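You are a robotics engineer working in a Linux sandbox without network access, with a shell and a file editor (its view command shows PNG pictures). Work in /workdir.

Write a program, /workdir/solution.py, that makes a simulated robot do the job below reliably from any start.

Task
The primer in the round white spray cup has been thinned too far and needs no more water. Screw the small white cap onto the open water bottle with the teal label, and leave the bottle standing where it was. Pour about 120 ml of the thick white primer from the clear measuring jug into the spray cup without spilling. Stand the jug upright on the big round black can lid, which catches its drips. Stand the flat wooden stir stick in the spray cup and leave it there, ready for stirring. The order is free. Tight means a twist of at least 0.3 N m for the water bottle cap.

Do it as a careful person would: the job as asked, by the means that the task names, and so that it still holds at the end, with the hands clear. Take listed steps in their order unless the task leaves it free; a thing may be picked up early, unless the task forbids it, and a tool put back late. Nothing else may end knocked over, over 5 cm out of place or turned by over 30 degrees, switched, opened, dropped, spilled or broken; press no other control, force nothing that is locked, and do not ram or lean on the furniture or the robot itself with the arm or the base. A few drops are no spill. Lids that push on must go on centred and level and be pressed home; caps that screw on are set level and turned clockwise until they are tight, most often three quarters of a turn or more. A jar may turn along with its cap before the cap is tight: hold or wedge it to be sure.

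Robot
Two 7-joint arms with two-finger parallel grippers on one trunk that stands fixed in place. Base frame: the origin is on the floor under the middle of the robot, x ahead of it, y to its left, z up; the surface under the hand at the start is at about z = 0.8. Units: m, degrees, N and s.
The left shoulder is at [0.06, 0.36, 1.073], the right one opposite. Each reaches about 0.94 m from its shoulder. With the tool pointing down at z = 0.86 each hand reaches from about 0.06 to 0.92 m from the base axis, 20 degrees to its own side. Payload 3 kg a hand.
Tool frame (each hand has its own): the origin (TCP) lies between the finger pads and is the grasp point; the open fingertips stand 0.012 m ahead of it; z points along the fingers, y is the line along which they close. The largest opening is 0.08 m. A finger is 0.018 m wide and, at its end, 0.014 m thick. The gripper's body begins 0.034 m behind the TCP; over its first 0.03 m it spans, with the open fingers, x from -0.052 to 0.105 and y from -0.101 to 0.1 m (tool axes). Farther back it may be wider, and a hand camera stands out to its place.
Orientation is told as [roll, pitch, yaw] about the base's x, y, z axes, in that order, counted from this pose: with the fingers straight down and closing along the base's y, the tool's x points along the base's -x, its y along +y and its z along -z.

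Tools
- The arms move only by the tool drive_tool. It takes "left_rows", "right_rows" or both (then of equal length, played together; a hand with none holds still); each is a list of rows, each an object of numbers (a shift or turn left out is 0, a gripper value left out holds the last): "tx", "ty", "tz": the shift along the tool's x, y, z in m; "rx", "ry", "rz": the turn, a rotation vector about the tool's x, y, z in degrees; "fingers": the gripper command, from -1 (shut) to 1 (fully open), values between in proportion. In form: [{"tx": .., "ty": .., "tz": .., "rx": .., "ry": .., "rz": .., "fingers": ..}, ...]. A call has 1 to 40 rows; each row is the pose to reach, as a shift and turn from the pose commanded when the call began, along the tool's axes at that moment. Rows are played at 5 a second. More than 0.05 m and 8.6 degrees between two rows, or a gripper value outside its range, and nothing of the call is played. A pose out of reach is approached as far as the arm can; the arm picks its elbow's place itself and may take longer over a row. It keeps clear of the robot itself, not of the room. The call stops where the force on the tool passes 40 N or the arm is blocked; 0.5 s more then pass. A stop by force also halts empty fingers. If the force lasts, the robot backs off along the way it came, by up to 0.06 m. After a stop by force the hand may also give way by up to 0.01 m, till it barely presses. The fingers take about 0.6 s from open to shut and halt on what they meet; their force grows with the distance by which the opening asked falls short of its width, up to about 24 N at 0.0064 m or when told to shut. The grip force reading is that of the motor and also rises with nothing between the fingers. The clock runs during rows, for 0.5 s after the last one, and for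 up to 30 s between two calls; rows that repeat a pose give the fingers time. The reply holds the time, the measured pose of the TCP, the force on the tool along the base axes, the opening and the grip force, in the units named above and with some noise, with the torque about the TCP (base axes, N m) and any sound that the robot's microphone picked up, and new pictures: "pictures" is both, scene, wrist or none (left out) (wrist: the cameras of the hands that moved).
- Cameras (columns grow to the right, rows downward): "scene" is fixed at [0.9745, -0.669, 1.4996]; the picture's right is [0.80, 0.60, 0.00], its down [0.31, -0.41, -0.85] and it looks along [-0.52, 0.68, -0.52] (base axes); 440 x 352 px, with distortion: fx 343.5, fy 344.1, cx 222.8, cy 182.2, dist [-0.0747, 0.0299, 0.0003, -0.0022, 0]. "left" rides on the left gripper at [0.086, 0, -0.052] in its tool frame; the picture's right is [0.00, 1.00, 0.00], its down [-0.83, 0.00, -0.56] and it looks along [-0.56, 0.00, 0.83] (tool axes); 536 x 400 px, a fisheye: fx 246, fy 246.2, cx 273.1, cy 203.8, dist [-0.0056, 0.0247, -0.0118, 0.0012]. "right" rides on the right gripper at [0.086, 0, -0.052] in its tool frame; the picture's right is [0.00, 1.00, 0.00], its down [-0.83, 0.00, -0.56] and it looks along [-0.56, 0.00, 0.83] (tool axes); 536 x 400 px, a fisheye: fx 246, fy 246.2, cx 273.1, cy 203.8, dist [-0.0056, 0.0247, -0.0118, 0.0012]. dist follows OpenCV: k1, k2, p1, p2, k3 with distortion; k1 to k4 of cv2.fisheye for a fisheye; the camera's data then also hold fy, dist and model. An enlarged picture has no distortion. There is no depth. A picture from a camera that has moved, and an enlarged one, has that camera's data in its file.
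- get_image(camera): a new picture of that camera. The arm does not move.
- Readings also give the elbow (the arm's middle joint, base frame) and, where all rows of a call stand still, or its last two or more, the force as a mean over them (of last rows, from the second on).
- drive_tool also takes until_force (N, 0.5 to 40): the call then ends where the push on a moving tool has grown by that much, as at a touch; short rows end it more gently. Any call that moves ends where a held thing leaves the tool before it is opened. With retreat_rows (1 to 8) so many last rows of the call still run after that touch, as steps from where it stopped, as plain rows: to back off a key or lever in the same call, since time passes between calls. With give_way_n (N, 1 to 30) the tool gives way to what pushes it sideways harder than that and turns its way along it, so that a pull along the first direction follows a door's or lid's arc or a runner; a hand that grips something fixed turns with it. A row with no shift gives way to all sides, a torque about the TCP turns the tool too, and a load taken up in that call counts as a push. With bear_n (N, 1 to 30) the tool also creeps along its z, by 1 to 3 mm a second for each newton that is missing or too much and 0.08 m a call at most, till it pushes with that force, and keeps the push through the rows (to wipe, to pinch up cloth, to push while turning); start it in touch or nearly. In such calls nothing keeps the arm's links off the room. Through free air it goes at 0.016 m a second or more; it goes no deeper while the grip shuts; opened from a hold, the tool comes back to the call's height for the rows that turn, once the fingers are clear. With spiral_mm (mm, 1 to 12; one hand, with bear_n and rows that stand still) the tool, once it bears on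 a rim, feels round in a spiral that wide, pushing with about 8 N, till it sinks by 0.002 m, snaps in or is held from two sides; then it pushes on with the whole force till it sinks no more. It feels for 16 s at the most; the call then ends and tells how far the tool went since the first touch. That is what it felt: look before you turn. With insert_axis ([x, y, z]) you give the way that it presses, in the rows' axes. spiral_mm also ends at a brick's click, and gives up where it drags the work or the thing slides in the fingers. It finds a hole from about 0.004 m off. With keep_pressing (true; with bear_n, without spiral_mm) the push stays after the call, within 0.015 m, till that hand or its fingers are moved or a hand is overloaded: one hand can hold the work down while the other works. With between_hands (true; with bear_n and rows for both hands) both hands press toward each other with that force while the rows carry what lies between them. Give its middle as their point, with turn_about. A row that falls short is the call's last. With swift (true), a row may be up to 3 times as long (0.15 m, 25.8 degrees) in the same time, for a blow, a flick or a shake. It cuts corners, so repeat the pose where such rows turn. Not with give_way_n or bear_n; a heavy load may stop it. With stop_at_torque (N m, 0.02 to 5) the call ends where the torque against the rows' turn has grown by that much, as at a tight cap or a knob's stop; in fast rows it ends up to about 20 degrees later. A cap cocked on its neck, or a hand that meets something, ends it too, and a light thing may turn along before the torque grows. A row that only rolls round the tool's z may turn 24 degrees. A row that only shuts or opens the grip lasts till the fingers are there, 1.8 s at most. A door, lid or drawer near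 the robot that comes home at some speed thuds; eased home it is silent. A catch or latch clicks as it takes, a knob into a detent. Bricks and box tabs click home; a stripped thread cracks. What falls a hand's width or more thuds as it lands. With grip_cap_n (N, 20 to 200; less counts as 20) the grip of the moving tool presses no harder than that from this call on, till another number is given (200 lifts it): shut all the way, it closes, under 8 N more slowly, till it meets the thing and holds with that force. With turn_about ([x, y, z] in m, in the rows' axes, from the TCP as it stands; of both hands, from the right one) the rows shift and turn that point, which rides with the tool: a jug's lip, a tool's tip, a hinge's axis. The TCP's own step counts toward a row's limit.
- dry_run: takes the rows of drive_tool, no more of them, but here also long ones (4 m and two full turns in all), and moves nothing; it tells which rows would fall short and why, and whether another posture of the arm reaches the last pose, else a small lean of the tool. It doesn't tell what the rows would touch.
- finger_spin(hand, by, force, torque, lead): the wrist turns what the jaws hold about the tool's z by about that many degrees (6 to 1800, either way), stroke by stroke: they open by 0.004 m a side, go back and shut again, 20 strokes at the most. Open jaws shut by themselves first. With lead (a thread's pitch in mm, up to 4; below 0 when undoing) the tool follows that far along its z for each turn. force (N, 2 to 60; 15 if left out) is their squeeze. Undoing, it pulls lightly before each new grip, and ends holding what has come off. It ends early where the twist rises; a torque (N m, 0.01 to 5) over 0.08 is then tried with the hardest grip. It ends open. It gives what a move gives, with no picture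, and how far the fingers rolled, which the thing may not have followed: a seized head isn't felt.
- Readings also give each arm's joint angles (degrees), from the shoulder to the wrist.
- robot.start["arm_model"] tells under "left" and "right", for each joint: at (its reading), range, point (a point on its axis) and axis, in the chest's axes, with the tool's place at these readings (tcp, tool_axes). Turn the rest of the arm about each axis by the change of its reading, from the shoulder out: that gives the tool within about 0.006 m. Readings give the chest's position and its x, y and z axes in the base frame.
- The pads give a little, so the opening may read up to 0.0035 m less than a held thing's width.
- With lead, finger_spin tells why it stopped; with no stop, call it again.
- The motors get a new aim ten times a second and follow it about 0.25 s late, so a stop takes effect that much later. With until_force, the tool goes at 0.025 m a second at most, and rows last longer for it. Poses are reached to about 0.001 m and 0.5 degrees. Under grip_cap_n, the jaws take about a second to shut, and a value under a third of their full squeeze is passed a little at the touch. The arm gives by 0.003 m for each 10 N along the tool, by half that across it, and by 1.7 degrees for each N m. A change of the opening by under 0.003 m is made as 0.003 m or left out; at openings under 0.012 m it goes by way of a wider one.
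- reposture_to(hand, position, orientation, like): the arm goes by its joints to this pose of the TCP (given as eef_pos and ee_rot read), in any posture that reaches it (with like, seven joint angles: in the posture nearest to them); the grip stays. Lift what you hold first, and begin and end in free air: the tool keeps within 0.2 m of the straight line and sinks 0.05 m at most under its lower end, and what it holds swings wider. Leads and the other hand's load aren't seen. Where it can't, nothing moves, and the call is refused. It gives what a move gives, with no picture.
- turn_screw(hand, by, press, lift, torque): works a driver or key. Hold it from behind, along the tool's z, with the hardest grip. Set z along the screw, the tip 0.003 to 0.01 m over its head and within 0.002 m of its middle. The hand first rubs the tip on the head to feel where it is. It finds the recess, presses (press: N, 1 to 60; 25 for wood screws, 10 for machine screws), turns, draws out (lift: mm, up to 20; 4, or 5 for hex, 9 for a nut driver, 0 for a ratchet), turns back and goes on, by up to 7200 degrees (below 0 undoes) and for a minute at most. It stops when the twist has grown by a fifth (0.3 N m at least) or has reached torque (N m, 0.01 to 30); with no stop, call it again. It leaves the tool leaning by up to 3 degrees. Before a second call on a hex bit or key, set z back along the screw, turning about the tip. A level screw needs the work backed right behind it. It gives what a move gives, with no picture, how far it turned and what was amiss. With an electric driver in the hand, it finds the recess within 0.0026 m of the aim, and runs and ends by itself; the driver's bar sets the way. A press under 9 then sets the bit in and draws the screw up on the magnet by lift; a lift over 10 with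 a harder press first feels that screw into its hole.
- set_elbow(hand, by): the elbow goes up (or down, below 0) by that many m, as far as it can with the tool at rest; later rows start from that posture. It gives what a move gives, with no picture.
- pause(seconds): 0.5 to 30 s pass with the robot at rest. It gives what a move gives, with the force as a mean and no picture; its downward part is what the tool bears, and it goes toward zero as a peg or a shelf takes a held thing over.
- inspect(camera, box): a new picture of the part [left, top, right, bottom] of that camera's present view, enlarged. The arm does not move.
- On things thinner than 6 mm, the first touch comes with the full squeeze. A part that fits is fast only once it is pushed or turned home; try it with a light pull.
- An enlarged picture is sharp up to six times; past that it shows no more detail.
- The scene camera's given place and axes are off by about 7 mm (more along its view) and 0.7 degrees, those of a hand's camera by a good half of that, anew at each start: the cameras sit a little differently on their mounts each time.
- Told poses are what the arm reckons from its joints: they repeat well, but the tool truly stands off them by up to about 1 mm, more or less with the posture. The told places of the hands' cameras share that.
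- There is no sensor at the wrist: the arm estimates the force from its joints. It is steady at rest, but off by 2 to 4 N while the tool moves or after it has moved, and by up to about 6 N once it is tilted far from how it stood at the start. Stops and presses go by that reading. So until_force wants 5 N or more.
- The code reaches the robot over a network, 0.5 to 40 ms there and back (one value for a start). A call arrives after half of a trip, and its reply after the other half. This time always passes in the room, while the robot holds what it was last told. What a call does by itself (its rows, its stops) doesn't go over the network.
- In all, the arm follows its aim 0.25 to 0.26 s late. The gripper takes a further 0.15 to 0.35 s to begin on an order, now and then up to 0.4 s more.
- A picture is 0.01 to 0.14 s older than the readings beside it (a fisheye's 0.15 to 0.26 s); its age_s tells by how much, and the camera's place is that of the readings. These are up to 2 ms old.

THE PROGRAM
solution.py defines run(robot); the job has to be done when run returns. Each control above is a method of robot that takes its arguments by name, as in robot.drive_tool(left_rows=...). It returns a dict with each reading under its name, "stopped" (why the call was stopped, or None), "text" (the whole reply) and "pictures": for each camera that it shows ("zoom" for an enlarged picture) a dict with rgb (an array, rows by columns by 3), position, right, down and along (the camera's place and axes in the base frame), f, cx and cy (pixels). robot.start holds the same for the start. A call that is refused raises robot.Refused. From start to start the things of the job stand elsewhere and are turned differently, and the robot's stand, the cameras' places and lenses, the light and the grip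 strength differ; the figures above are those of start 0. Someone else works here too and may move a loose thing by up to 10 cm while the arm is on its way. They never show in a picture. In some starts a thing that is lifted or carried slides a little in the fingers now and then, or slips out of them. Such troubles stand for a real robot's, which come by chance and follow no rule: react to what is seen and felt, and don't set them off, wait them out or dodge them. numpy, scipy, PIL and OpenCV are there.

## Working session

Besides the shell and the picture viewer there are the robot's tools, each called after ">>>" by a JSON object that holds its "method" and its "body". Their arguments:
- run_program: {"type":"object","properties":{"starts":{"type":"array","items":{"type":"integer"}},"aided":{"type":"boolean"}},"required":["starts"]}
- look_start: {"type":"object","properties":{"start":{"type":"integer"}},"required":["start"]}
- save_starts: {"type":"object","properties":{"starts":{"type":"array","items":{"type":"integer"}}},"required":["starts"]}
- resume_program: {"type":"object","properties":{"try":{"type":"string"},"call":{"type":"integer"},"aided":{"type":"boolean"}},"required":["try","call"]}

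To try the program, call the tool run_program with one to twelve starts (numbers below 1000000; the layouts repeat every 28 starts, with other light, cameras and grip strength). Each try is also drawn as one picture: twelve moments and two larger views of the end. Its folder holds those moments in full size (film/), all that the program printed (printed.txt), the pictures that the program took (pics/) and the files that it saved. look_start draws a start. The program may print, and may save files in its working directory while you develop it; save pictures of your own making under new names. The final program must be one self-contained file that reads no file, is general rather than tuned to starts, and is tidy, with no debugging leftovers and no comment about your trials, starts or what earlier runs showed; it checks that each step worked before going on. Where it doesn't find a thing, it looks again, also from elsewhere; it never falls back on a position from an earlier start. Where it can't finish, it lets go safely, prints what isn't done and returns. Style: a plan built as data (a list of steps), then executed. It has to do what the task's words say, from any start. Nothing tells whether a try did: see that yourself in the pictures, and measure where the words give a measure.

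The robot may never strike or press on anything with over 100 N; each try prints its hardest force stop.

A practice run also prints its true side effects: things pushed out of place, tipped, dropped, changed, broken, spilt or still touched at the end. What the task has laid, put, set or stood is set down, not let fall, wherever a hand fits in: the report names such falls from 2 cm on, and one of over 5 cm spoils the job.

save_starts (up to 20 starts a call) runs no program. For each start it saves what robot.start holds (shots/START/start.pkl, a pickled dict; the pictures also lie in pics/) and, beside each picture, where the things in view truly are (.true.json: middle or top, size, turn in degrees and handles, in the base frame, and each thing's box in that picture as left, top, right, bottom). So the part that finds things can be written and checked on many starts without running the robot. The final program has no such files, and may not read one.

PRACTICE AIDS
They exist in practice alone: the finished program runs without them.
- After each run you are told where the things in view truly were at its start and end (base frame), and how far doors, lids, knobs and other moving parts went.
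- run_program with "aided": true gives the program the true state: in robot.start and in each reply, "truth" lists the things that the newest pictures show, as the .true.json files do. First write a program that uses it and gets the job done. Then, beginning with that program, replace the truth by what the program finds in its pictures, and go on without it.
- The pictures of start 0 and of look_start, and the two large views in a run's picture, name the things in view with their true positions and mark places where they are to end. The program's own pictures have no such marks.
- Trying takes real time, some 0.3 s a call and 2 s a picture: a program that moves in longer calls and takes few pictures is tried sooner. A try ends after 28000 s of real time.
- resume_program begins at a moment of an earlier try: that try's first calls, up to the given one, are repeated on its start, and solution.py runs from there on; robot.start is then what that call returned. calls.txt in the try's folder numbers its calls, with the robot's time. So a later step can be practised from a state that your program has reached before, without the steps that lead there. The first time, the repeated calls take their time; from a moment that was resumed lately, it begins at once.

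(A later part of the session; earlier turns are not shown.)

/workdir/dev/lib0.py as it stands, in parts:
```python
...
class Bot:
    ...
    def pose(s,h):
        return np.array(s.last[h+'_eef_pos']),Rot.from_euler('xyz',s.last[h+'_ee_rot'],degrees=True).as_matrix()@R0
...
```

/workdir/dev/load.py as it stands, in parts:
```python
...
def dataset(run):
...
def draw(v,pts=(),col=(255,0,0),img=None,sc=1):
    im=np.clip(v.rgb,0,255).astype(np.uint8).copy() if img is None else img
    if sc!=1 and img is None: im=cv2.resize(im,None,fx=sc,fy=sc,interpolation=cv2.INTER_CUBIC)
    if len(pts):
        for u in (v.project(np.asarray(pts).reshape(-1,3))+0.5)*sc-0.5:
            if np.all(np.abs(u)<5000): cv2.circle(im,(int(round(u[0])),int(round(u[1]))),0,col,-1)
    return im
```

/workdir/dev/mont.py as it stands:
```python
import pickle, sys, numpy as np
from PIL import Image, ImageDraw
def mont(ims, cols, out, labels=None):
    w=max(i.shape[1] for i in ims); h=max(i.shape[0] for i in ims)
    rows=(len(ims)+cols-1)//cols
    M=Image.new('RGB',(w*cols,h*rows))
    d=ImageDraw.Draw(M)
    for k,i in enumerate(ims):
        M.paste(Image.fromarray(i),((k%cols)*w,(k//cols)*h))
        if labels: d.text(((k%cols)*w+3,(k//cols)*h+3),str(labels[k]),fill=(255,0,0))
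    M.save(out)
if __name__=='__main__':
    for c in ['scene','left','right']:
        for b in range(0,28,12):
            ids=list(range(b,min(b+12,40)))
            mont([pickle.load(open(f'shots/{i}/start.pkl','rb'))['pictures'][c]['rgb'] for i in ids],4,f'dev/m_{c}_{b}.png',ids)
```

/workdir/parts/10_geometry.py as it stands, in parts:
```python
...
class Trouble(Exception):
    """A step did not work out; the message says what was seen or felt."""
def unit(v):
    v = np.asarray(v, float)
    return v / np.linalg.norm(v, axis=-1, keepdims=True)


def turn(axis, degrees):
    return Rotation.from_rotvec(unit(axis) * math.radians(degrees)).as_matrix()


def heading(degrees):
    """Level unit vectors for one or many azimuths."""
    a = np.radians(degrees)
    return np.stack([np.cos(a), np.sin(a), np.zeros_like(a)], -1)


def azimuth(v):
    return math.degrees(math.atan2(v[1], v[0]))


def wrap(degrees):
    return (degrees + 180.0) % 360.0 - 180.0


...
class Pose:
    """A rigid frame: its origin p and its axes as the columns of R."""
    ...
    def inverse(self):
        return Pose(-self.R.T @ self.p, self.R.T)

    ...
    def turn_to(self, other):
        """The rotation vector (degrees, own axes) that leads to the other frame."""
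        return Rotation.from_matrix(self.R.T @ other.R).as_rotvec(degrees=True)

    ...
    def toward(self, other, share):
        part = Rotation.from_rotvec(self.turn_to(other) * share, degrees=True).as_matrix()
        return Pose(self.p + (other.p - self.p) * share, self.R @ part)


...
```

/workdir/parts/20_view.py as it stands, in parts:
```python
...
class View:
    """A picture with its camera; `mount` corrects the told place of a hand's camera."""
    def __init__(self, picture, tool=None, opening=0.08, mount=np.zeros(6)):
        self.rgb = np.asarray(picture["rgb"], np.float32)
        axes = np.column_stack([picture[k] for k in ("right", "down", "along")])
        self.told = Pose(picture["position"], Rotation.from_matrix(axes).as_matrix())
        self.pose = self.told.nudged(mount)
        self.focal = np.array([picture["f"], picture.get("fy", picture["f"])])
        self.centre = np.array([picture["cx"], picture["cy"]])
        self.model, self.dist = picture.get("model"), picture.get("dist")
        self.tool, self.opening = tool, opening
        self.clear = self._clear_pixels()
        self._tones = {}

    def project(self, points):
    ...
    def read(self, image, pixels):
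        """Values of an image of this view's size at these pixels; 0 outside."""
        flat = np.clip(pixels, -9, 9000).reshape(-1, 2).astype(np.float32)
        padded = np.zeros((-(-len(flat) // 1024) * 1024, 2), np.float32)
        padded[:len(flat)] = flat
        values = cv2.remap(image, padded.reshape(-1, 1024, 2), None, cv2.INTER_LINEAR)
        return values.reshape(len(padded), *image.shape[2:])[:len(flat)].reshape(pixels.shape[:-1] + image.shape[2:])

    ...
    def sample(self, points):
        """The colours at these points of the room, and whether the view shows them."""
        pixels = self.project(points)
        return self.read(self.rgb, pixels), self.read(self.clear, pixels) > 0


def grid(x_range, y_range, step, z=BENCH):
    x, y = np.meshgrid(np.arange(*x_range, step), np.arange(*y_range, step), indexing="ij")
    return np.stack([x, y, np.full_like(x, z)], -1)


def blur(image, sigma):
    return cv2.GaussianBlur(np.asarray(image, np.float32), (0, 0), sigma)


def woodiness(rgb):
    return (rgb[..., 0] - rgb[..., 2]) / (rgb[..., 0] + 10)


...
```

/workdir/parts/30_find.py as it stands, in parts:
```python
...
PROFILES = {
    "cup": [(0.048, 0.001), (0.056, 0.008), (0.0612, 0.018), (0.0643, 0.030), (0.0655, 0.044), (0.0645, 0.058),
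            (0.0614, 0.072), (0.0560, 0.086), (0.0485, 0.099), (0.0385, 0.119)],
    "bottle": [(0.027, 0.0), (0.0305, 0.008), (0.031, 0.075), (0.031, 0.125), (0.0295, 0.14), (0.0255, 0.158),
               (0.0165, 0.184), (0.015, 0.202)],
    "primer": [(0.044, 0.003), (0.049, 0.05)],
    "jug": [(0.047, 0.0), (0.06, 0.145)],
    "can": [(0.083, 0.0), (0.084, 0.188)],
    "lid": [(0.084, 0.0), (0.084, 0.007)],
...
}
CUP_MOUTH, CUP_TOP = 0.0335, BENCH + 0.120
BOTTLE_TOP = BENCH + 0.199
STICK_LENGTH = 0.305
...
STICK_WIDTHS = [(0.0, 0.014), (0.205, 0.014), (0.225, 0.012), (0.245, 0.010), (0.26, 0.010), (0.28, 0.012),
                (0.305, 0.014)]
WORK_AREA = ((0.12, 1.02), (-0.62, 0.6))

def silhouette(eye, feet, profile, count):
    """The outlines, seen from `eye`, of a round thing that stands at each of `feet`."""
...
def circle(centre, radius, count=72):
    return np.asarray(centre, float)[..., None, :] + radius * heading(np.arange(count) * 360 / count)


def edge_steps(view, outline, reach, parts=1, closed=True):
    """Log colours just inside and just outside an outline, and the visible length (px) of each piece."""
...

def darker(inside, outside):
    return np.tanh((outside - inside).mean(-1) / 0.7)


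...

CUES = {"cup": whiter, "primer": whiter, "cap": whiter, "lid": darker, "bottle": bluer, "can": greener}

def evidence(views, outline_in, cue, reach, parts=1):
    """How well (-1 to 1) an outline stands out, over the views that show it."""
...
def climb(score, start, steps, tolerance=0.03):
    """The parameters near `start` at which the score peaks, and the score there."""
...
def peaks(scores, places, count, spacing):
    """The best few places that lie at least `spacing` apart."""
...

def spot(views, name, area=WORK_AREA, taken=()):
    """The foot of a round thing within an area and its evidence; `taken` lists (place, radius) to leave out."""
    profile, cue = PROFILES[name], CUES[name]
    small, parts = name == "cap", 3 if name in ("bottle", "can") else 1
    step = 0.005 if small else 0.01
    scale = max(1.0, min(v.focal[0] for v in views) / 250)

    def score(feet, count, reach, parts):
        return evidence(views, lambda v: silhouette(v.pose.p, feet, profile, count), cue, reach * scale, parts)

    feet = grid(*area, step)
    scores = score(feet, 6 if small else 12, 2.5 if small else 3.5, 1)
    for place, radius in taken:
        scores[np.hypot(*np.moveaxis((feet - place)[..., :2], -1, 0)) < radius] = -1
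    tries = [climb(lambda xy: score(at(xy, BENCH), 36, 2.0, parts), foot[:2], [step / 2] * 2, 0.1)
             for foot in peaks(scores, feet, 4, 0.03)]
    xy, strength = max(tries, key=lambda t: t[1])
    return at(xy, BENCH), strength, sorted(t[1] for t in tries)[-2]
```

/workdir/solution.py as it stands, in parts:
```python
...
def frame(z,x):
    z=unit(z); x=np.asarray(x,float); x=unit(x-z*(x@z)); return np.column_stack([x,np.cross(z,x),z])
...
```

```bash
cd /workdir; python - <<'E'
import re
s=open('parts/30_find.py').read()
head=s[:s.index('def spot(')]
head=head.replace('''    "primer": [(0.044, 0.003), (0.049, 0.05)],
    "jug": [(0.047, 0.0), (0.06, 0.145)],
''','''    "jug": [(0.048, 0.003), (0.0512, 0.048)],        # the primer in it, which is all that stands out
''')
head=re.sub(r'STICK_WIDTHS = .*?\]\n','STICK_WIDTHS = [(0.0, 0.014), (0.212, 0.014), (0.232, 0.0108), (0.252, 0.0108), (0.272, 0.014), (0.305, 0.014)]\n',head,flags=re.S)
head=head.replace('"primer": whiter','"jug": whiter')
head=head.replace('''WORK_AREA =''','''JUG_TOP, SPOUT_TIP = 0.145, 0.072
WORK_AREA =''')
new=head+'''def spot(views, name, area=WORK_AREA, taken=()):
    """The foot of a round thing within an area and its evidence; `taken` lists (place, radius) to leave out."""
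    profile, cue = PROFILES[name], CUES[name]
    small, parts = name == "cap", 3 if name in ("bottle", "can") else 1
    step = 0.005 if small else 0.01
    scale = max(1.0, min(v.focal[0] for v in views) / 250)

    def score(feet, count, reach, parts):
        return evidence(views, lambda v: silhouette(v.pose.p, feet, profile, count), cue, reach * scale, parts)

    feet = grid(*area, step)
    scores = score(feet, 6 if small else 12, 2.5 if small else 3.5, 1)
    for place, radius in taken:
        scores[np.hypot(*np.moveaxis((feet - place)[..., :2], -1, 0)) < radius] = -1
    tries = [climb(lambda xy: score(at(xy, BENCH), 36, 2.0, parts), foot[:2], [step / 2] * 2, 0.1)
             for foot in peaks(scores, feet, 4, 0.03)]
    xy, strength = max(tries, key=lambda t: t[1])
    return Pose(at(xy, BENCH)), strength


def snap(views, outline_in, start, slack, spans=(8, 4, 2, 2), sign=1):
    """Fit an outline to the nearest edges that are brighter inside (darker with sign -1).

    `outline_in(view, parameters)` gives its points; `slack` is how far each parameter may be off.
    Returns the parameters and the share of the visible outline that lies on such an edge.
    """
    fit, slack = np.array(start, float), np.asarray(slack, float)
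    share = 0.0
    for span in spans:
        offsets = np.arange(-span - 1, span + 1.01, 0.5)
        slopes, misses, weights = [], [], []
        for view in views:
            pixels = view.project(outline_in(view, fit))
            along = np.roll(pixels, -1, 0) - np.roll(pixels, 1, 0)
            sense = np.sign(np.sum(pixels[:, 0] * along[:, 1] - pixels[:, 1] * along[:, 0]))
            out = sense * unit(np.stack([along[:, 1], -along[:, 0]], -1) + 1e-9)
            probes = pixels[:, None] + offsets[:, None] * out[:, None]
            tone = view.read(view.pale, probes)
            fall = sign * (tone[:, :-2] - tone[:, 2:]) / (tone.mean(1, keepdims=True) + 15)
            rank = np.arange(len(pixels))
            best = 1 + (fall * np.exp(-0.5 * (offsets[1:-1] / span) ** 2))[:, 1:-1].argmax(1)
            before, peak, after = (fall[rank, best + k] for k in (-1, 0, 1))
            bend = np.minimum(before + after - 2 * peak, -1e-6)
            miss = offsets[1:-1][best] + 0.5 * np.clip(0.5 * (before - after) / bend, -1, 1)
            seen = view.read(view.clear, probes).all(1)
            moved = [view.project(outline_in(view, fit + 0.01 * step)) - pixels for step in np.diag(slack)]
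            slopes.append(100 * np.einsum("pnk,nk->np", np.array(moved), out)[seen])
            misses.append(miss[seen])
            weights.append(np.clip(peak[seen] / 0.04 - 0.3, 0, 1))
        slope, miss, weight = (np.concatenate(part) for part in (slopes, misses, weights))
        if len(miss) < 12:
            return fit, 0.0
        step = np.zeros(len(fit))
        for width in np.geomspace(span, max(0.15 * span, 0.5), 8):
            trust = weight / (1 + ((miss - slope @ step) / width) ** 2) ** 2
            step = np.linalg.solve((slope.T * trust) @ slope + np.eye(len(fit)),
                                   slope.T @ (trust * miss) - (fit - start) / slack)
        fit += step * slack
        share = np.mean((np.abs(miss - slope @ step) < 1.0) & (weight > 0.4))
    return fit, share


def densify(corners, spacing):
    """Points at about this spacing along a closed polygon."""
    corners = np.asarray(corners, float)
    return np.concatenate([np.linspace(a, b, max(1, round(np.linalg.norm(b - a) / spacing)), endpoint=False)
                           for a, b in zip(corners, np.roll(corners, -1, 0))])


def lying(x, y, yaw, z=BENCH):
    return Pose((x, y, z), turn(Z, yaw))


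def yaw_of(pose):
    return azimuth(pose.R[:, 0])


STICK_OUTLINE = densify([(x, -w, 0.003) for x, w in STICK_WIDTHS] + [(x, w, 0.003) for x, w in STICK_WIDTHS[::-1]], 0.004)


def spot_stick(views, area=WORK_AREA):
    """The stick on the bench (origin at the paddle's tip, x toward the grip) and its evidence."""
    step = 0.004
    points = grid(*[(low - 0.16, high + 0.16) for low, high in area], step)
    layers = []
    for view in views:
        rgb, seen = view.sample(points)
        seen &= unit(points - view.pose.p)[..., 2] < -0.45
        layers.append((np.log(blur(rgb[..., 1:].mean(-1), 0.7) + 15), ndimage.binary_erosion(seen, iterations=2)))
    tries = []
    for yaw in range(0, 180, 5):
        along, across = heading(yaw)[:2], heading(yaw + 90)[:2] * 0.024 / step
        line = np.zeros((73, 73), np.float32)
        cv2.line(line, *(tuple(np.rint(36 + k * along[::-1]).astype(int)) for k in (-36, 36)), 1)
        total, count = 0.0, 0.5
        for tone, seen in layers:
            sides = [np.roll(tone, np.rint(k * across).astype(int), (0, 1)) for k in (-1, 1)]
            total, count = total + np.clip(tone - np.maximum(*sides), -0.1, 0.3) * seen, count + seen
        ridge = cv2.filter2D((total / count).astype(np.float32), -1, line / line.sum())
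        tries.append((ridge.max(), yaw, points.reshape(-1, 3)[ridge.argmax()]))
    _, yaw, middle = max(tries, key=lambda t: t[0])
    scale = max(1.0, min(v.focal[0] for v in views) / 250)
    centred = STICK_OUTLINE - STICK_LENGTH / 2 * X

    def score(fit):
        return evidence(views, lambda v: lying(*fit) @ centred, paler, 2.0 * scale)

    starts = [(*(middle + shift * heading(yaw))[:2], yaw) for shift in (-0.015, 0, 0.015)]
    fit, strength = max((climb(score, start, (0.004, 0.004, 2), 0.1) for start in starts), key=lambda t: t[1])
    ends = []
    for end in (1, -1):
        samples = [view.sample(lying(*fit) @ (end * np.linspace(0.03, 0.14, 12)[:, None] * X)) for view in views]
        ends.append(np.median(np.concatenate([woodiness(rgb)[seen] for rgb, seen in samples] + [[0]])))
    return lying(fit[0], fit[1], fit[2] + 180 * (ends[0] < ends[1])) @ Pose(-STICK_LENGTH / 2 * X), strength


def fit_stick(views, guess):
    fit, share = snap(views, lambda v, p: lying(*p) @ STICK_OUTLINE, (*guess.p[:2], yaw_of(guess)), (0.01, 0.01, 3))
    return lying(*fit), share


def fit_round(views, name, guess):
    """The exact foot of a round thing near `guess`."""
    fit, share = snap(views, lambda v, p: silhouette(v.pose.p, at(p, guess.p[2]), PROFILES[name], 120),
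                      guess.p[:2], (0.01, 0.01), (16, 8, 4, 2, 2), -1 if name == "lid" else 1)
    return Pose(at(fit, guess.p[2]), guess.R), share


def bore(height):
    """The jug's inner radius at this height above its foot."""
    return 0.0482 + 0.066 * height


def fit_primer(view, guess):
    """The jug's foot and the primer's height in it, from a view straight down into the jug."""
    def surface(_, p):
        return circle((p[0], p[1], guess.p[2] + p[2]), bore(p[2]), 180)

    tries = [snap([view], surface, (*guess.p[:2], level), (0.02, 0.02, 0.05), (24, 12, 6, 3, 2))
             for level in (0.025, 0.05, 0.075)]
    fit, share = max(tries, key=lambda t: t[1])
    return at(fit, guess.p[2]), fit[2], share


SPOUT_EDGE = densify([(0.051, -0.0325, JUG_TOP), (0.06, -0.021, JUG_TOP), (0.068, -0.01, JUG_TOP), (SPOUT_TIP, 0, JUG_TOP),
                      (0.068, 0.01, JUG_TOP), (0.06, 0.021, JUG_TOP), (0.051, 0.0325, JUG_TOP)], 0.002)[:-32]
HANDLE_EDGE = densify([(-0.064, 0.0105, 0.134), (-0.09, 0.0105, 0.132), (-0.099, 0, 0.128), (-0.09, -0.0105, 0.132),
                       (-0.064, -0.0105, 0.134)], 0.002)[:-10]


def fit_spout(view, foot):
    """The azimuth of the jug's spout, by the faint edges of spout and handle, and by how much it beats others."""
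    yaws = np.arange(0, 360, 1.0)
    frames = Rotation.from_euler("z", yaws[:, None], degrees=True).as_matrix()
    reach = max(1.0, view.focal[0] / 400)
    scores = 0.0
    for edge in (SPOUT_EDGE, HANDLE_EDGE):
        inside, outside, seen, _ = edge_steps(view, foot + np.einsum("aij,nj->ani", frames, edge), reach, closed=False)
        contrast = np.tanh(np.abs(inside - outside).mean(-1) / 0.15)
        scores = scores + (contrast * seen).sum(-1) / (seen.sum(-1) + 10)
    scores = ndimage.gaussian_filter1d(scores, 1.0, mode="wrap")
    best = yaws[scores.argmax()]
    return best, scores.max() - scores[np.abs(wrap(yaws - best)) > 25].max()
'''
new=new.replace('''def darker(''','''def paler(inside, outside):
    return np.tanh((inside - outside)[..., 1:].mean(-1) / 0.25)


def darker(''')
open('parts/30_find.py','w').write(new)
s=open('parts/20_view.py').read()
s=s.replace('''        self._tones = {}
''','''        self.pale = blur(self.rgb[..., 1:].mean(-1), 0.8)      # green and blue set white off from wood best
        self._tones = {}
''')
open('parts/20_view.py','w').write(s)
E
cat > dev/t_spot.py <<'E'
exec(open('/workdir/dev/load.py').read())
NM={'cup':'spray cup','jug':'measuring jug','cap':'water bottle cap','lid':'primer can lid','bottle':'water bottle','can':'primer can','stick':'stir stick'}
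def tpose(T,n):
    if NM[n] not in T: return None
    t=T[NM[n]]; c=at(t['centre'],0.8)
    if n=='jug': return Pose(c-0.0145*heading(t['yaw']),turn(Z,t['yaw']+180))
    if n=='stick': return Pose(c+0.1525*heading(t['yaw']),turn(Z,t['yaw']+180))
    return Pose(c)
def err(a,b): return '%+.1f,%+.1f'%tuple(1000*(a.p-b.p)[:2])
if __name__=='__main__':
  for i in range(12):
    V,T=dataset(f'runs/008_start{i}'); vs=[v for k,v in V.items() if k.startswith('survey')]
    t0=time.time(); o=[]
    st,s=spot_stick(vs); t=tpose(T,'stick'); o.append('stick %s %.1f s%.2f'%(err(st,t),wrap(yaw_of(st)-yaw_of(t)),s))
    st,s=fit_stick([V['stick_z']],st); o.append('-> %s %.1f q%.2f'%(err(st,t),wrap(yaw_of(st)-yaw_of(t)),s))
    c,s=spot(vs,'cap',taken=[(st@(x*X),0.024) for x in np.arange(0,0.31,0.01)]); t=tpose(T,'cap'); o.append('| cap %s s%.2f'%(err(c,t),s))
    c,s=fit_round(vs,'cap',c); o.append('-> %s q%.2f'%(err(c,t),s))
    c,s=spot(vs,'cup'); t=tpose(T,'cup'); c,s=fit_round([V['cup_z']],'cup',c); o.append('| cup %s q%.2f'%(err(c,t),s))
    c,s=spot(vs,'jug'); t=tpose(T,'jug'); f,h,q=fit_primer(V['jug_z'],c); y,m=fit_spout(V['jug_z'],f); o.append('| jug %s h%.1f q%.2f yaw %.0f m%.2f'%(err(Pose(f),t),h*1000,q,wrap(y-yaw_of(t)),m))
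    print(i,*o,'%.0fs'%(time.time()-t0))
E
python dev/t_spot.py
```

```text
0 stick -0.5,-1.3 0.2 s0.93 -> +0.9,+0.3 0.1 q0.93 | cap -0.1,-5.0 s0.66 -> -0.3,-1.1 q0.73 | cup -4.0,+2.5 q0.46 | jug -0.2,+0.4 h53.8 q1.00 yaw 0 m0.26 4s
1 stick -2.0,-1.0 -0.1 s0.90 -> -0.1,+0.1 0.2 q0.95 | cap -1.3,-4.3 s0.74 -> -0.9,-0.7 q0.72 | cup -3.7,+0.3 q0.41 | jug +0.7,-0.5 h43.9 q1.00 yaw -1 m0.61 4s
2 stick -0.5,+0.5 -0.0 s0.89 -> +1.3,+2.9 -0.1 q0.95 | cap -0.7,-1.5 s0.51 -> +0.8,+0.4 q0.58 | cup +4.3,+2.4 q0.33 | jug +0.2,+1.9 h49.1 q0.94 yaw 0 m0.41 4s
3 stick +0.4,+0.2 -0.1 s0.85 -> +0.5,-0.4 0.2 q0.95 | cap +1.2,-3.6 s0.67 -> +0.3,-0.2 q0.72 | cup -0.9,+1.8 q0.40 | jug +1.7,+1.4 h46.3 q1.00 yaw 0 m0.39 4s
4 stick +237.7,-712.2 90.2 s0.35 -> +237.7,-712.2 90.2 q0.00 | cap -0.2,-5.8 s0.65 -> +0.6,-1.8 q0.71 | cup -2.3,-0.8 q0.42 | jug +0.9,+1.4 h49.2 q0.89 yaw 0 m0.57 3s
5 stick -0.3,-0.9 -0.5 s0.84 -> +0.6,+1.1 0.1 q0.95 | cap -1.8,-3.5 s0.66 -> -0.5,-0.2 q0.57 | cup -2.4,+0.1 q0.41 | jug +0.6,-1.1 h46.9 q1.00 yaw -1 m0.48 3s
6 stick -1.7,-1.6 -0.2 s0.94 -> +0.4,+1.6 -0.3 q0.92 | cap -0.1,-3.8 s0.76 -> -0.4,-0.5 q0.68 | cup -3.1,-0.0 q0.41 | jug +0.2,+1.4 h44.3 q1.00 yaw 0 m0.45 3s
7 stick +0.7,-2.0 0.4 s0.92 -> +3.2,+1.4 0.5 q0.93 | cap +2.4,-1.8 s0.61 -> +1.2,-1.2 q0.63 | cup -1.7,-0.8 q0.43 | jug +0.2,+0.6 h45.4 q1.00 yaw 0 m0.33 3s
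8 stick -0.3,-1.5 -0.4 s0.90 -> +0.8,+0.4 -0.1 q0.98 | cap -1.0,-3.5 s0.80 -> -0.3,-0.3 q0.74 | cup -3.2,+0.2 q0.41 | jug +0.2,+0.0 h54.0 q0.98 yaw 0 m0.41 3s
9 stick -1.5,-1.5 0.4 s0.94 -> +2.1,+1.5 0.7 q0.95 | cap -2.0,-4.7 s0.84 -> -1.1,-1.0 q0.73 | cup -3.3,+2.6 q0.38 | jug -0.4,+1.8 h42.1 q1.00 yaw -1 m0.56 3s
10 stick -0.2,-1.9 -0.0 s0.85 -> +1.0,+1.4 0.2 q0.95 | cap +0.0,-1.0 s0.57 -> -0.7,+0.0 q0.57 | cup -1.4,+1.0 q0.41 | jug +1.2,+0.9 h47.4 q1.00 yaw 0 m0.62 3s
11 stick -1.8,-2.4 -0.1 s0.83 -> -0.1,+0.3 0.2 q0.95 | cap -2.8,-3.5 s0.65 -> -0.5,-1.1 q0.44 | cup -4.0,+1.1 q0.42 | jug +0.9,+1.1 h45.1 q0.97 yaw -1 m0.45 3s
```

```bash
cd /workdir; cat > dev/t_a.py <<'E'
exec(open('/workdir/dev/t_spot.py').read().split("if __name__")[0])
ims=[]
for i in (0,1,2,4,5,9):
    V,T=dataset(f'runs/008_start{i}'); v=V['cup_z']; t=tpose(T,'cup')
    im=draw(v,silhouette(v.pose.p,t.p,PROFILES['cup'],200)); im=draw(v,circle(at(t.p,0.92),0.0335,60),(0,160,0),im); im=draw(v,circle(at(t.p,0.92),0.0385,60),(0,0,255),im)
    ims.append(im[60:480,60:480])
mont(ims,3,'dev/v.png')
E
python dev/t_a.py
```

```text
(no output)
```

View /workdir/dev/v.png

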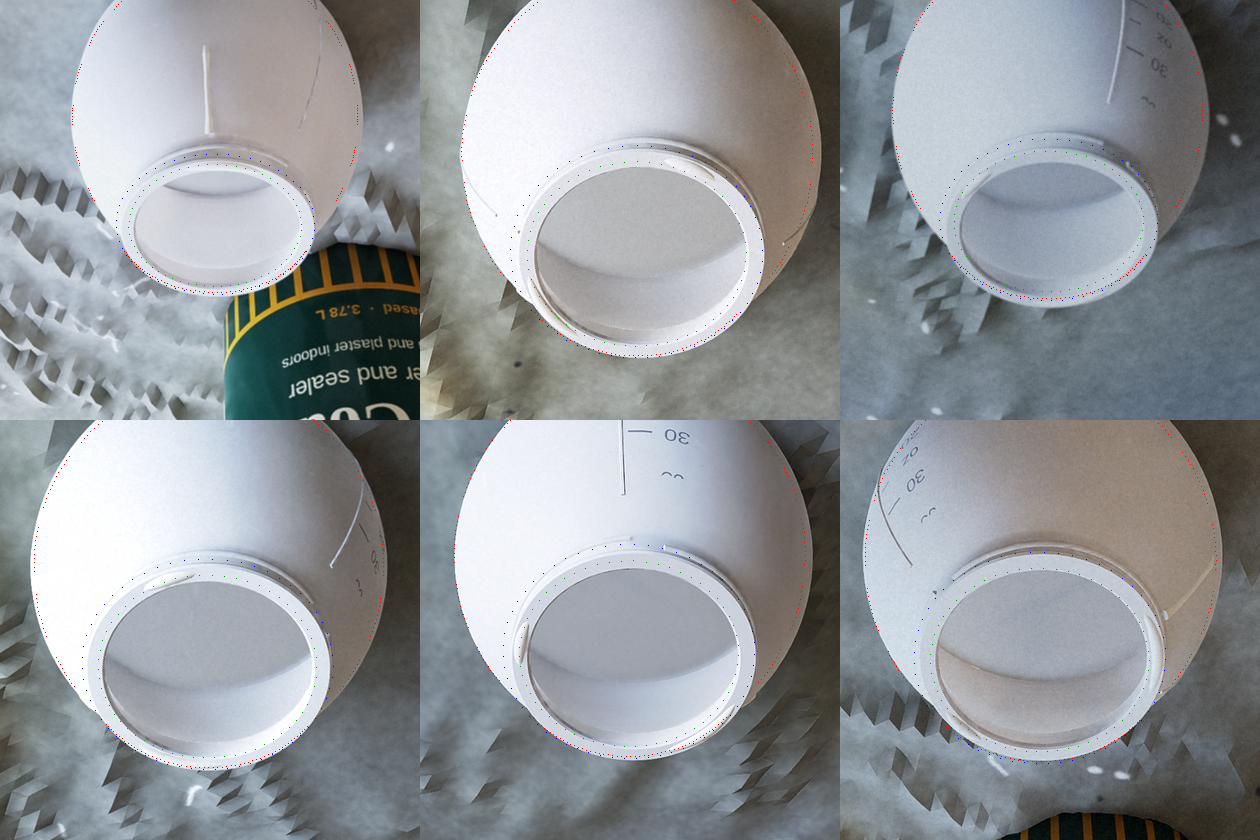

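```bash
cd /workdir; cat > dev/t_a.py <<'E'
exec(open('/workdir/dev/t_spot.py').read().split("if __name__")[0])
hs=np.array([p[1] for p in PROFILES['cup']]); hs[-1]=0.118
res=[]; ring=[]
from scipy.interpolate import CubicSpline
for i in range(12):
    V,T=dataset(f'runs/008_start{i}'); t=tpose(T,'cup')
    vs=[V['cup_z']]
    def prof(p):
        h=np.linspace(0.002,0.106,27); r=p[2]-p[3]*((h-p[4])/0.05)**2
        return list(zip(r,h))+[(p[5],0.118)]
    f,q=snap(vs,lambda v,p:silhouette(v.pose.p,at(p,0.8),prof(p),160),(*t.p[:2],0.066,0.012,0.046,0.0375),(0.001,0.001,0.002,0.004,0.005,0.001),(12,8,6,4,3,2,2))
    g,q2=snap(vs,lambda v,p:circle((p[0],p[1],p[2]),p[3],100),(*f[:2],0.918,0.0315),(0.0003,0.0003,0.003,0.002),(10,6,4,2,2),-1)
    print(i,np.round((f[:2]-t.p[:2])*1000,1),f[2:],round(q,2),np.round((g[:2]-t.p[:2])*1000,1),g[2:],round(q2,2))
    res.append(f[2:]); ring.append(g[2:])
print(np.median(res,0),np.median(ring,0))
V,T=dataset('runs/008_start4'); P=grid((0.0,0.7),(-0.6,0.4),0.002)
mont([np.clip(v.sample(P)[0]*v.sample(P)[1][...,None],0,255).astype(np.uint8)[::-1,::-1][::2,::2].copy() for k,v in V.items() if k.startswith('survey')],4,'dev/v.png')
E
python dev/t_a.py
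```

```text
0 [ 3.6 -0.5] [0.0681 0.0129 0.038  0.0386] 0.81 [ 3.6 -0.6] [0.9188 0.0329] 0.56
1 [0.8 1.8] [0.068  0.0118 0.0365 0.0387] 0.84 [0.9 1.6] [0.9191 0.0327] 0.66
2 [2.9 2. ] [0.068  0.0131 0.0403 0.0402] 0.68 [3.  1.8] [0.9207 0.0327] 0.57
3 [2.6 1.1] [0.0674 0.0116 0.0397 0.0398] 0.83 [2.6 0.8] [0.9209 0.0325] 0.76
4 [1.6 0.7] [0.0677 0.0123 0.0382 0.0387] 0.87 [1.6 0.5] [0.9187 0.0325] 0.67
5 [0.8 2.2] [0.0675 0.012  0.0384 0.0389] 0.86 [1. 2.] [0.9189 0.0325] 0.67
6 [1.1 1.9] [0.0678 0.012  0.0377 0.0388] 0.88 [1.2 1.6] [0.919  0.0325] 0.75
7 [2.6 0.6] [0.0677 0.012  0.0387 0.0395] 0.89 [2.7 0.4] [0.9199 0.0325] 0.69
8 [0.7 1.5] [0.0674 0.012  0.0382 0.0387] 0.89 [0.9 1.1] [0.9191 0.0324] 0.72
9 [0.7 0.5] [0.068  0.0121 0.037  0.0384] 0.85 [0.6 0.3] [0.9189 0.0327] 0.79
10 [ 2.4 -0.1] [0.0674 0.0118 0.0384 0.039 ] 0.83 [ 2.3 -0.4] [0.9201 0.0324] 0.72
11 [0.5 1.1] [0.0678 0.0118 0.0367 0.0382] 0.86 [0.5 0.9] [0.9188 0.0326] 0.7
[0.0677 0.012  0.0382 0.0388] [0.919  0.0325]
```

View /workdir/dev/v.png

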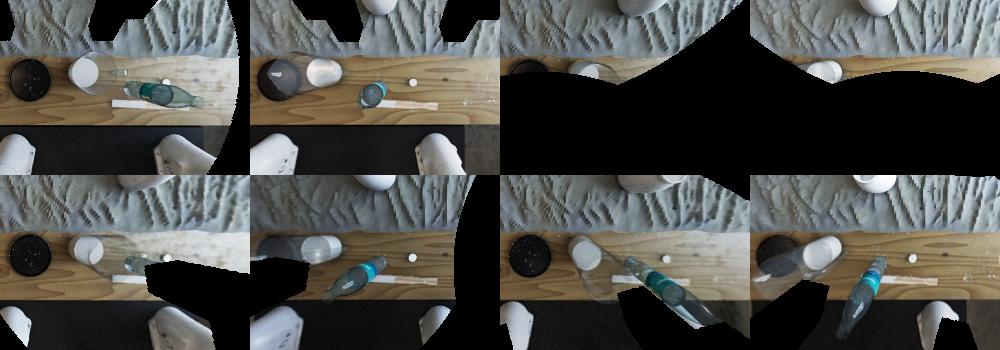

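```bash
cd /workdir; python - <<'E'
import re
s=open('parts/30_find.py').read()
s=re.sub(r'    "cup": \[\(0\.048.*?\],\n','    "cup": [(0.0677 - 4.8 * (h - 0.038) ** 2, h) for h in np.linspace(0.002, 0.104, 18)] + [(0.0388, 0.118)],\n',s,count=1,flags=re.S)
s=s.replace('CUP_MOUTH, CUP_TOP = 0.0335, BENCH + 0.120','CUP_MOUTH, CUP_TOP = 0.0325, BENCH + 0.119')
s=s.replace('''        ridge = cv2.filter2D((total / count).astype(np.float32), -1, line / line.sum())
        tries.append((ridge.max(), yaw, points.reshape(-1, 3)[ridge.argmax()]))
    _, yaw, middle = max(tries, key=lambda t: t[0])
''','''        ridge = cv2.filter2D((total / count).astype(np.float32), -1, line / line.sum())[40:-40, 40:-40]
        tries.append((ridge.max(), yaw, points[40:-40, 40:-40].reshape(-1, 3)[ridge.argmax()]))
    tries.sort(key=lambda t: -t[0])
    others = [t for t in tries if abs(wrap(2 * (t[1] - tries[0][1]))) > 40]
''')
s=s.replace('''    starts = [(*(middle + shift * heading(yaw))[:2], yaw) for shift in (-0.015, 0, 0.015)]
''','''    starts = [(*(middle + shift * heading(yaw))[:2], yaw)
              for _, yaw, middle in (tries[0], others[0]) for shift in (-0.04, -0.015, 0, 0.015, 0.04)]
''')
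open('parts/30_find.py','w').write(s)
E
cat > parts/40_reach.py <<'E'


# ----------------------------------------------------------------------------- reach and clearance

SIDES = {"left": 1, "right": -1}
OTHER = {"left": "right", "right": "left"}
WRIST = np.array([0, 0, -0.207])                 # the wrist's middle on the tool's axis
CAMERA = np.array([0.086, 0, -0.052])
CEILING = BENCH + 0.225                          # above everything that stands on the bench

# Things as upright cylinders: (offset along the thing's x, radius, height).
BULK = {
    "cup": [(0, 0.068, 0.075), (0, 0.06, 0.092), (0, 0.052, 0.106), (0, 0.042, 0.12)],
    "bottle": [(0, 0.031, 0.145), (0, 0.028, 0.165), (0, 0.022, 0.18), (0, 0.016, 0.203)],
    "jug": [(0, 0.06, 0.145), (0.052, 0.02, 0.145), (-0.072, 0.012, 0.139), (-0.09, 0.012, 0.137)],
    "can": [(0, 0.09, 0.19)],
    "lid": [(0, 0.084, 0.009)],
    "cap": [(0, 0.015, 0.01)],
    "stick": [(x, 0.015, 0.004) for x in np.linspace(0.014, 0.291, 16)],
}


def shoulder(hand):
    return np.array([0.06, 0.36 * SIDES[hand], 1.073])


def spare_reach(hand, tool):
    """How much farther the arm could stretch than this pose asks."""
    way = shoulder(hand) - tool @ WRIST
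    along = way @ tool.R[:, 2]
    return 0.719 - math.hypot(along, np.linalg.norm(way - along * tool.R[:, 2]) - 0.088)


def wrist_roll(hand, tool):
    """The tool's yaw, counted on within the last joint's travel, and how far it is from that travel's middle."""
    z = tool.R[:, 2]
    upright = turn(np.cross(z, -Z) + 1e-9 * X, math.degrees(math.acos(np.clip(-z[2], -1, 1))))
    middle = azimuth(tool.p - shoulder(hand)) - 45 * SIDES[hand]
    off = wrap(azimuth(-(upright @ tool.R[:, 0])) - middle)
    return middle + off, off


def box_points(*ranges, spacing=0.011):
    """Points over the faces of a box."""
    axes = [np.linspace(low, high, 1 + math.ceil(abs(high - low) / spacing)) for low, high in ranges]
    return np.array([p for p in itertools.product(*axes) if any(v in r for v, r in zip(p, ranges))])


def tube_points(radius, low, high, spacing=0.02):
    return circle(np.linspace(low, high, 1 + math.ceil((high - low) / spacing))[:, None] * Z, radius, 20).reshape(-1, 3)


HAND_BODY = np.concatenate([
    box_points((-0.02, 0.02), (-0.102, 0.102), (-0.103, -0.034), spacing=0.014),
    box_points((-0.053, -0.03), (-0.016, 0.016), (-0.078, -0.04)),
    box_points((0.075, 0.108), (-0.013, 0.013), (-0.085, -0.048)),
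    box_points((0.02, 0.075), (-0.013, 0.013), (-0.11, -0.08), spacing=0.02),
    box_points((-0.03, 0.03), (-0.09, 0.104), (-0.148, -0.106), spacing=0.025),
    tube_points(0.048, -0.28, -0.105)])
JUG_BODY = np.concatenate([circle(h * Z, bore(h) + 0.002, 28) for h in np.linspace(0, JUG_TOP, 9)]
                          + [box_points((-0.101, -0.087), (-0.011, 0.011), (0.035, 0.138)), [(SPOUT_TIP, 0, JUG_TOP)]])


def finger_points(opening):
    half = opening / 2
    finger = np.concatenate([box_points((-0.009, 0.009), (half, half + 0.014), (-0.008, 0.012)),
                             box_points((-0.011, 0.011), (half + 0.006, half + 0.027), (-0.034, -0.01))])
    return np.concatenate([finger, finger * (1, -1, 1)])


def hand_points(opening):
    return np.concatenate([HAND_BODY, finger_points(opening)])


def clearance(things, points, but=()):
    """The least distance from these points to any thing not named in `but`; below 0 they are inside one."""
    least = 1.0
    for name, pose in things.items():
        if name not in but:
            offset, radius, height = np.transpose(BULK[name])
            axes = pose @ (offset[:, None] * X)
            out = np.hypot(points[:, :1] - axes[:, 0], points[:, 1:2] - axes[:, 1]) - radius
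            up = points[:, 2:] - axes[:, 2] - height
            gaps = np.where((out > 0) & (up > 0), np.hypot(out, up), np.maximum(out, up))
            least = min(least, gaps.min())
    return least


def sweep(hand, start, goal):
    """Poses from start to goal that turn the way the wrist can; a plain yaw keeps what is held level."""
    yaw = wrist_roll(hand, goal)[0] - wrist_roll(hand, start)[0]
    rest = Pose(goal.p, turn(Z, -yaw) @ goal.R)
    shift, angle = start.gap(rest)
    count = 1 + int(max(shift / 0.08, (abs(yaw) + angle) / 25))
    steps = [(share, start.toward(rest, share)) for share in np.arange(1, count + 1) / count]
    return [Pose(pose.p, turn(Z, yaw * share) @ pose.R) for share, pose in steps]


def raised(pose, points, floor=CEILING):
    """The pose, lifted if need be so that all these points of the tool are above the floor."""
    return pose + max(0.0, floor - (pose @ points)[:, 2].min()) * Z


def route(hand, start, goal, points, floor=CEILING):
    """Waypoints that go up, across above the floor, and down again."""
    first, last = raised(start, points, floor), raised(goal, points, floor)
    return [first] + [raised(pose, points, floor) for pose in sweep(hand, first, last)] + [goal]


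def rest_pose(hand):
    return Pose((0.42, 0.44 * SIDES[hand], 1.2), DOWN)
E
cat > parts/50_rig.py <<'E'


# ----------------------------------------------------------------------------- the robot

class Rig:
    """The robot with its latest readings, moved by poses in the base frame."""

    def __init__(self, robot):
        self.robot, self.state = robot, robot.start
        self.mount = {hand: np.zeros(6) for hand in SIDES}
        self.lens = {hand: View(robot.start["pictures"][hand], self.tool(hand)) for hand in SIDES}
        self.easy_joints = {hand: list(robot.start[f"{hand}_joint angles"]) for hand in SIDES}

    def call(self, name, **arguments):
        try:
            reply = getattr(self.robot, name)(**arguments)
        except self.robot.Refused as refusal:
            raise Trouble(f"{name} was refused: {refusal}") from refusal
        if "left_eef_pos" in reply:
            self.state = reply
        return reply

    def tool(self, hand):
        angles = Rotation.from_euler("xyz", self.state[f"{hand}_ee_rot"], degrees=True)
        return Pose(self.state[f"{hand}_eef_pos"], angles.as_matrix() @ DOWN)

    def opening(self, hand):
        return self.state[f"{hand}_width"]

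    def rows(self, hand, poses, opening=None):
        now, rows = self.tool(hand), []
        for pose in poses:
            values = (*((pose.p - now.p) @ now.R), *now.turn_to(pose))
            rows.append(dict(zip(("tx", "ty", "tz", "rx", "ry", "rz"), map(float, values))))
            if opening is not None:
                rows[-1]["fingers"] = float(np.clip(opening / 0.04 - 1, -1, 1))
        return rows

    def can_follow(self, hand, waypoints):
        reply = self.call("dry_run", **{f"{hand}_rows": self.rows(hand, waypoints)})
        return not any("fall short" in key for key in reply)

    def follow(self, paths, pace=1.0, opening=None, settle=2, **options):
        """Lead each hand through its waypoints; returns why the move stopped early, or None."""
        steps = {}
        for hand, waypoints in paths.items():
            steps[hand] = []
            for start, end in zip([self.tool(hand), *waypoints], waypoints):
                shift, angle = start.gap(end)
                count = math.ceil(max(shift / 0.042, angle / 7.5) / pace - 0.01)
                steps[hand] += [start.toward(end, (k + 1) / count) for k in range(count)]
        total = max(1, settle + max(map(len, steps.values())))
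        for hand, poses in steps.items():
            poses += [paths[hand][-1]] * (total - len(poses))
        for first in range(0, total, 40):
            rows = {f"{hand}_rows": self.rows(hand, poses[first:first + 40], opening) for hand, poses in steps.items()}
            stopped = self.call("drive_tool", **rows, **options)["stopped"]
            if stopped:
                return stopped
        return None

    def move(self, hand, waypoints, **options):
        """Follow the waypoints and check that the hand got there."""
        stopped = self.follow({hand: waypoints}, **options)
        shift, angle = self.tool(hand).gap(waypoints[-1])
        if stopped or shift > 0.006 or angle > 3:
            raise Trouble(f"the {hand} hand ended {shift:.3f} m and {angle:.0f} degrees off its goal: {stopped}")

    def grip(self, hand, opening):
        """Drive the fingers to this opening; returns the opening they reach."""
        self.call("drive_tool", **{f"{hand}_rows": self.rows(hand, [self.tool(hand)] * 3, opening)})
        return self.opening(hand)

    def view(self, hand, picture):
        return View(picture, self.tool(hand), self.opening(hand), self.mount[hand])

    def look(self, hand):
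        return self.view(hand, self.call("get_image", camera=hand)["pictures"][hand])

    def zoom(self, hand, centre, radius):
        """An enlarged picture of a ball of this radius."""
        lens = self.lens[hand]
        ball = centre + radius * np.concatenate([np.eye(3), -np.eye(3), unit(list(itertools.product((-1, 1), repeat=3)))])
        pixels = lens.project(lens.tool @ self.tool(hand).inverse() @ ball)
        size = np.array(lens.rgb.shape[1::-1])
        side = np.clip(np.ptp(pixels, axis=0).max(), 60, 300)
        corner = np.clip((pixels.min(0) + pixels.max(0) - side) / 2, 0, size - side)
        box = [int(v) for v in (*corner, *(corner + side))]
        return self.view(hand, self.call("inspect", camera=hand, box=box)["pictures"]["zoom"])
E
cat > dev/build.sh <<'E'
#!/bin/bash
# build.sh [extra files...] -> solution.py
cd /workdir; cat parts/*.py "$@" > solution.py; python -m py_compile solution.py
E
chmod +x dev/build.sh; python dev/t_spot.py | cut -c1-170
```

```text
0 stick -0.5,-1.3 0.2 s0.93 -> +0.9,+0.3 0.1 q0.93 | cap -0.1,-5.0 s0.66 -> -0.3,-1.1 q0.73 | cup +3.6,-0.5 q0.69 | jug -0.2,+0.4 h53.8 q1.00 yaw 0 m0.26 5s
1 stick -2.0,-1.0 -0.1 s0.90 -> -0.1,+0.1 0.2 q0.95 | cap -1.3,-4.3 s0.74 -> -0.9,-0.7 q0.72 | cup +0.2,+1.7 q0.67 | jug +0.7,-0.5 h43.9 q1.00 yaw -1 m0.61 4s
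2 stick -0.5,+0.5 -0.0 s0.89 -> +1.3,+2.9 -0.1 q0.95 | cap -0.7,-1.5 s0.51 -> +0.8,+0.4 q0.58 | cup +4.3,+2.3 q0.46 | jug +0.2,+1.9 h49.1 q0.94 yaw 0 m0.41 4s
3 stick +0.3,+0.2 -0.2 s0.85 -> +0.5,-0.4 0.2 q0.95 | cap +1.2,-3.6 s0.67 -> +0.3,-0.2 q0.72 | cup +3.5,+1.0 q0.78 | jug +1.7,+1.4 h46.3 q1.00 yaw 0 m0.39 4s
4 stick -1.7,-1.5 0.4 s0.74 -> +0.3,-0.7 0.3 q0.95 | cap -0.2,-5.8 s0.65 -> +0.6,-1.8 q0.71 | cup +1.6,+0.6 q0.86 | jug +0.9,+1.4 h49.2 q0.89 yaw 0 m0.57 4s
5 stick -0.3,-0.9 -0.5 s0.84 -> +0.6,+1.1 0.1 q0.95 | cap -1.8,-3.5 s0.66 -> -0.5,-0.2 q0.57 | cup +1.0,+2.3 q0.85 | jug +0.6,-1.1 h46.9 q1.00 yaw -1 m0.48 4s
6 stick -1.7,-1.6 -0.2 s0.94 -> +0.4,+1.6 -0.3 q0.92 | cap -0.1,-3.8 s0.76 -> -0.4,-0.5 q0.68 | cup +0.9,+1.9 q0.88 | jug +0.2,+1.4 h44.3 q1.00 yaw 0 m0.45 4s
7 stick +0.6,-1.7 0.4 s0.92 -> +3.2,+1.4 0.5 q0.93 | cap +2.4,-1.8 s0.61 -> +1.2,-1.2 q0.63 | cup +2.9,+0.7 q0.68 | jug +0.2,+0.6 h45.4 q1.00 yaw 0 m0.33 4s
8 stick -0.3,-1.6 -0.4 s0.90 -> +0.8,+0.4 -0.1 q0.98 | cap -1.0,-3.5 s0.80 -> -0.3,-0.3 q0.74 | cup +1.0,+1.6 q0.79 | jug +0.2,+0.0 h54.0 q0.98 yaw 0 m0.41 4s
9 stick -1.5,-1.4 0.4 s0.94 -> +2.1,+1.5 0.7 q0.95 | cap -2.0,-4.7 s0.84 -> -1.1,-1.0 q0.73 | cup +0.3,+0.7 q0.86 | jug -0.4,+1.8 h42.1 q1.00 yaw -1 m0.56 4s
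10 stick -0.2,-1.3 -0.0 s0.85 -> +1.0,+1.4 0.2 q0.95 | cap +0.0,-1.0 s0.57 -> -0.7,+0.0 q0.57 | cup +2.7,-0.2 q0.78 | jug +1.2,+0.9 h47.4 q1.00 yaw 0 m0.62 4s
11 stick -1.8,-2.4 -0.1 s0.83 -> -0.1,+0.3 0.2 q0.95 | cap -2.8,-3.5 s0.65 -> -0.5,-1.1 q0.44 | cup +0.1,+1.1 q0.78 | jug +0.9,+1.1 h45.1 q0.97 yaw -1 m0.45 4s
```

```bash
cd /workdir; cat > dev/t_a.py <<'E'
exec(open('/workdir/dev/t_spot.py').read().split("if __name__")[0])
ims=[]
for i in range(12):
    V,T=dataset(f'runs/008_start{i}'); v=V['bottle_z']; t=tpose(T,'bottle')
    P=grid((-0.02,0.02),(-0.02,0.02),0.00016,0.199); ims.append(np.clip(v.sample(t@P)[0],0,255).astype(np.uint8))
mont(ims,6,'dev/v.png'); print(v.pose.p,v.focal)
E
python dev/t_a.py
```

```text
[ 0.3855 -0.2191  1.1637] [1055.1 1055.1]
```

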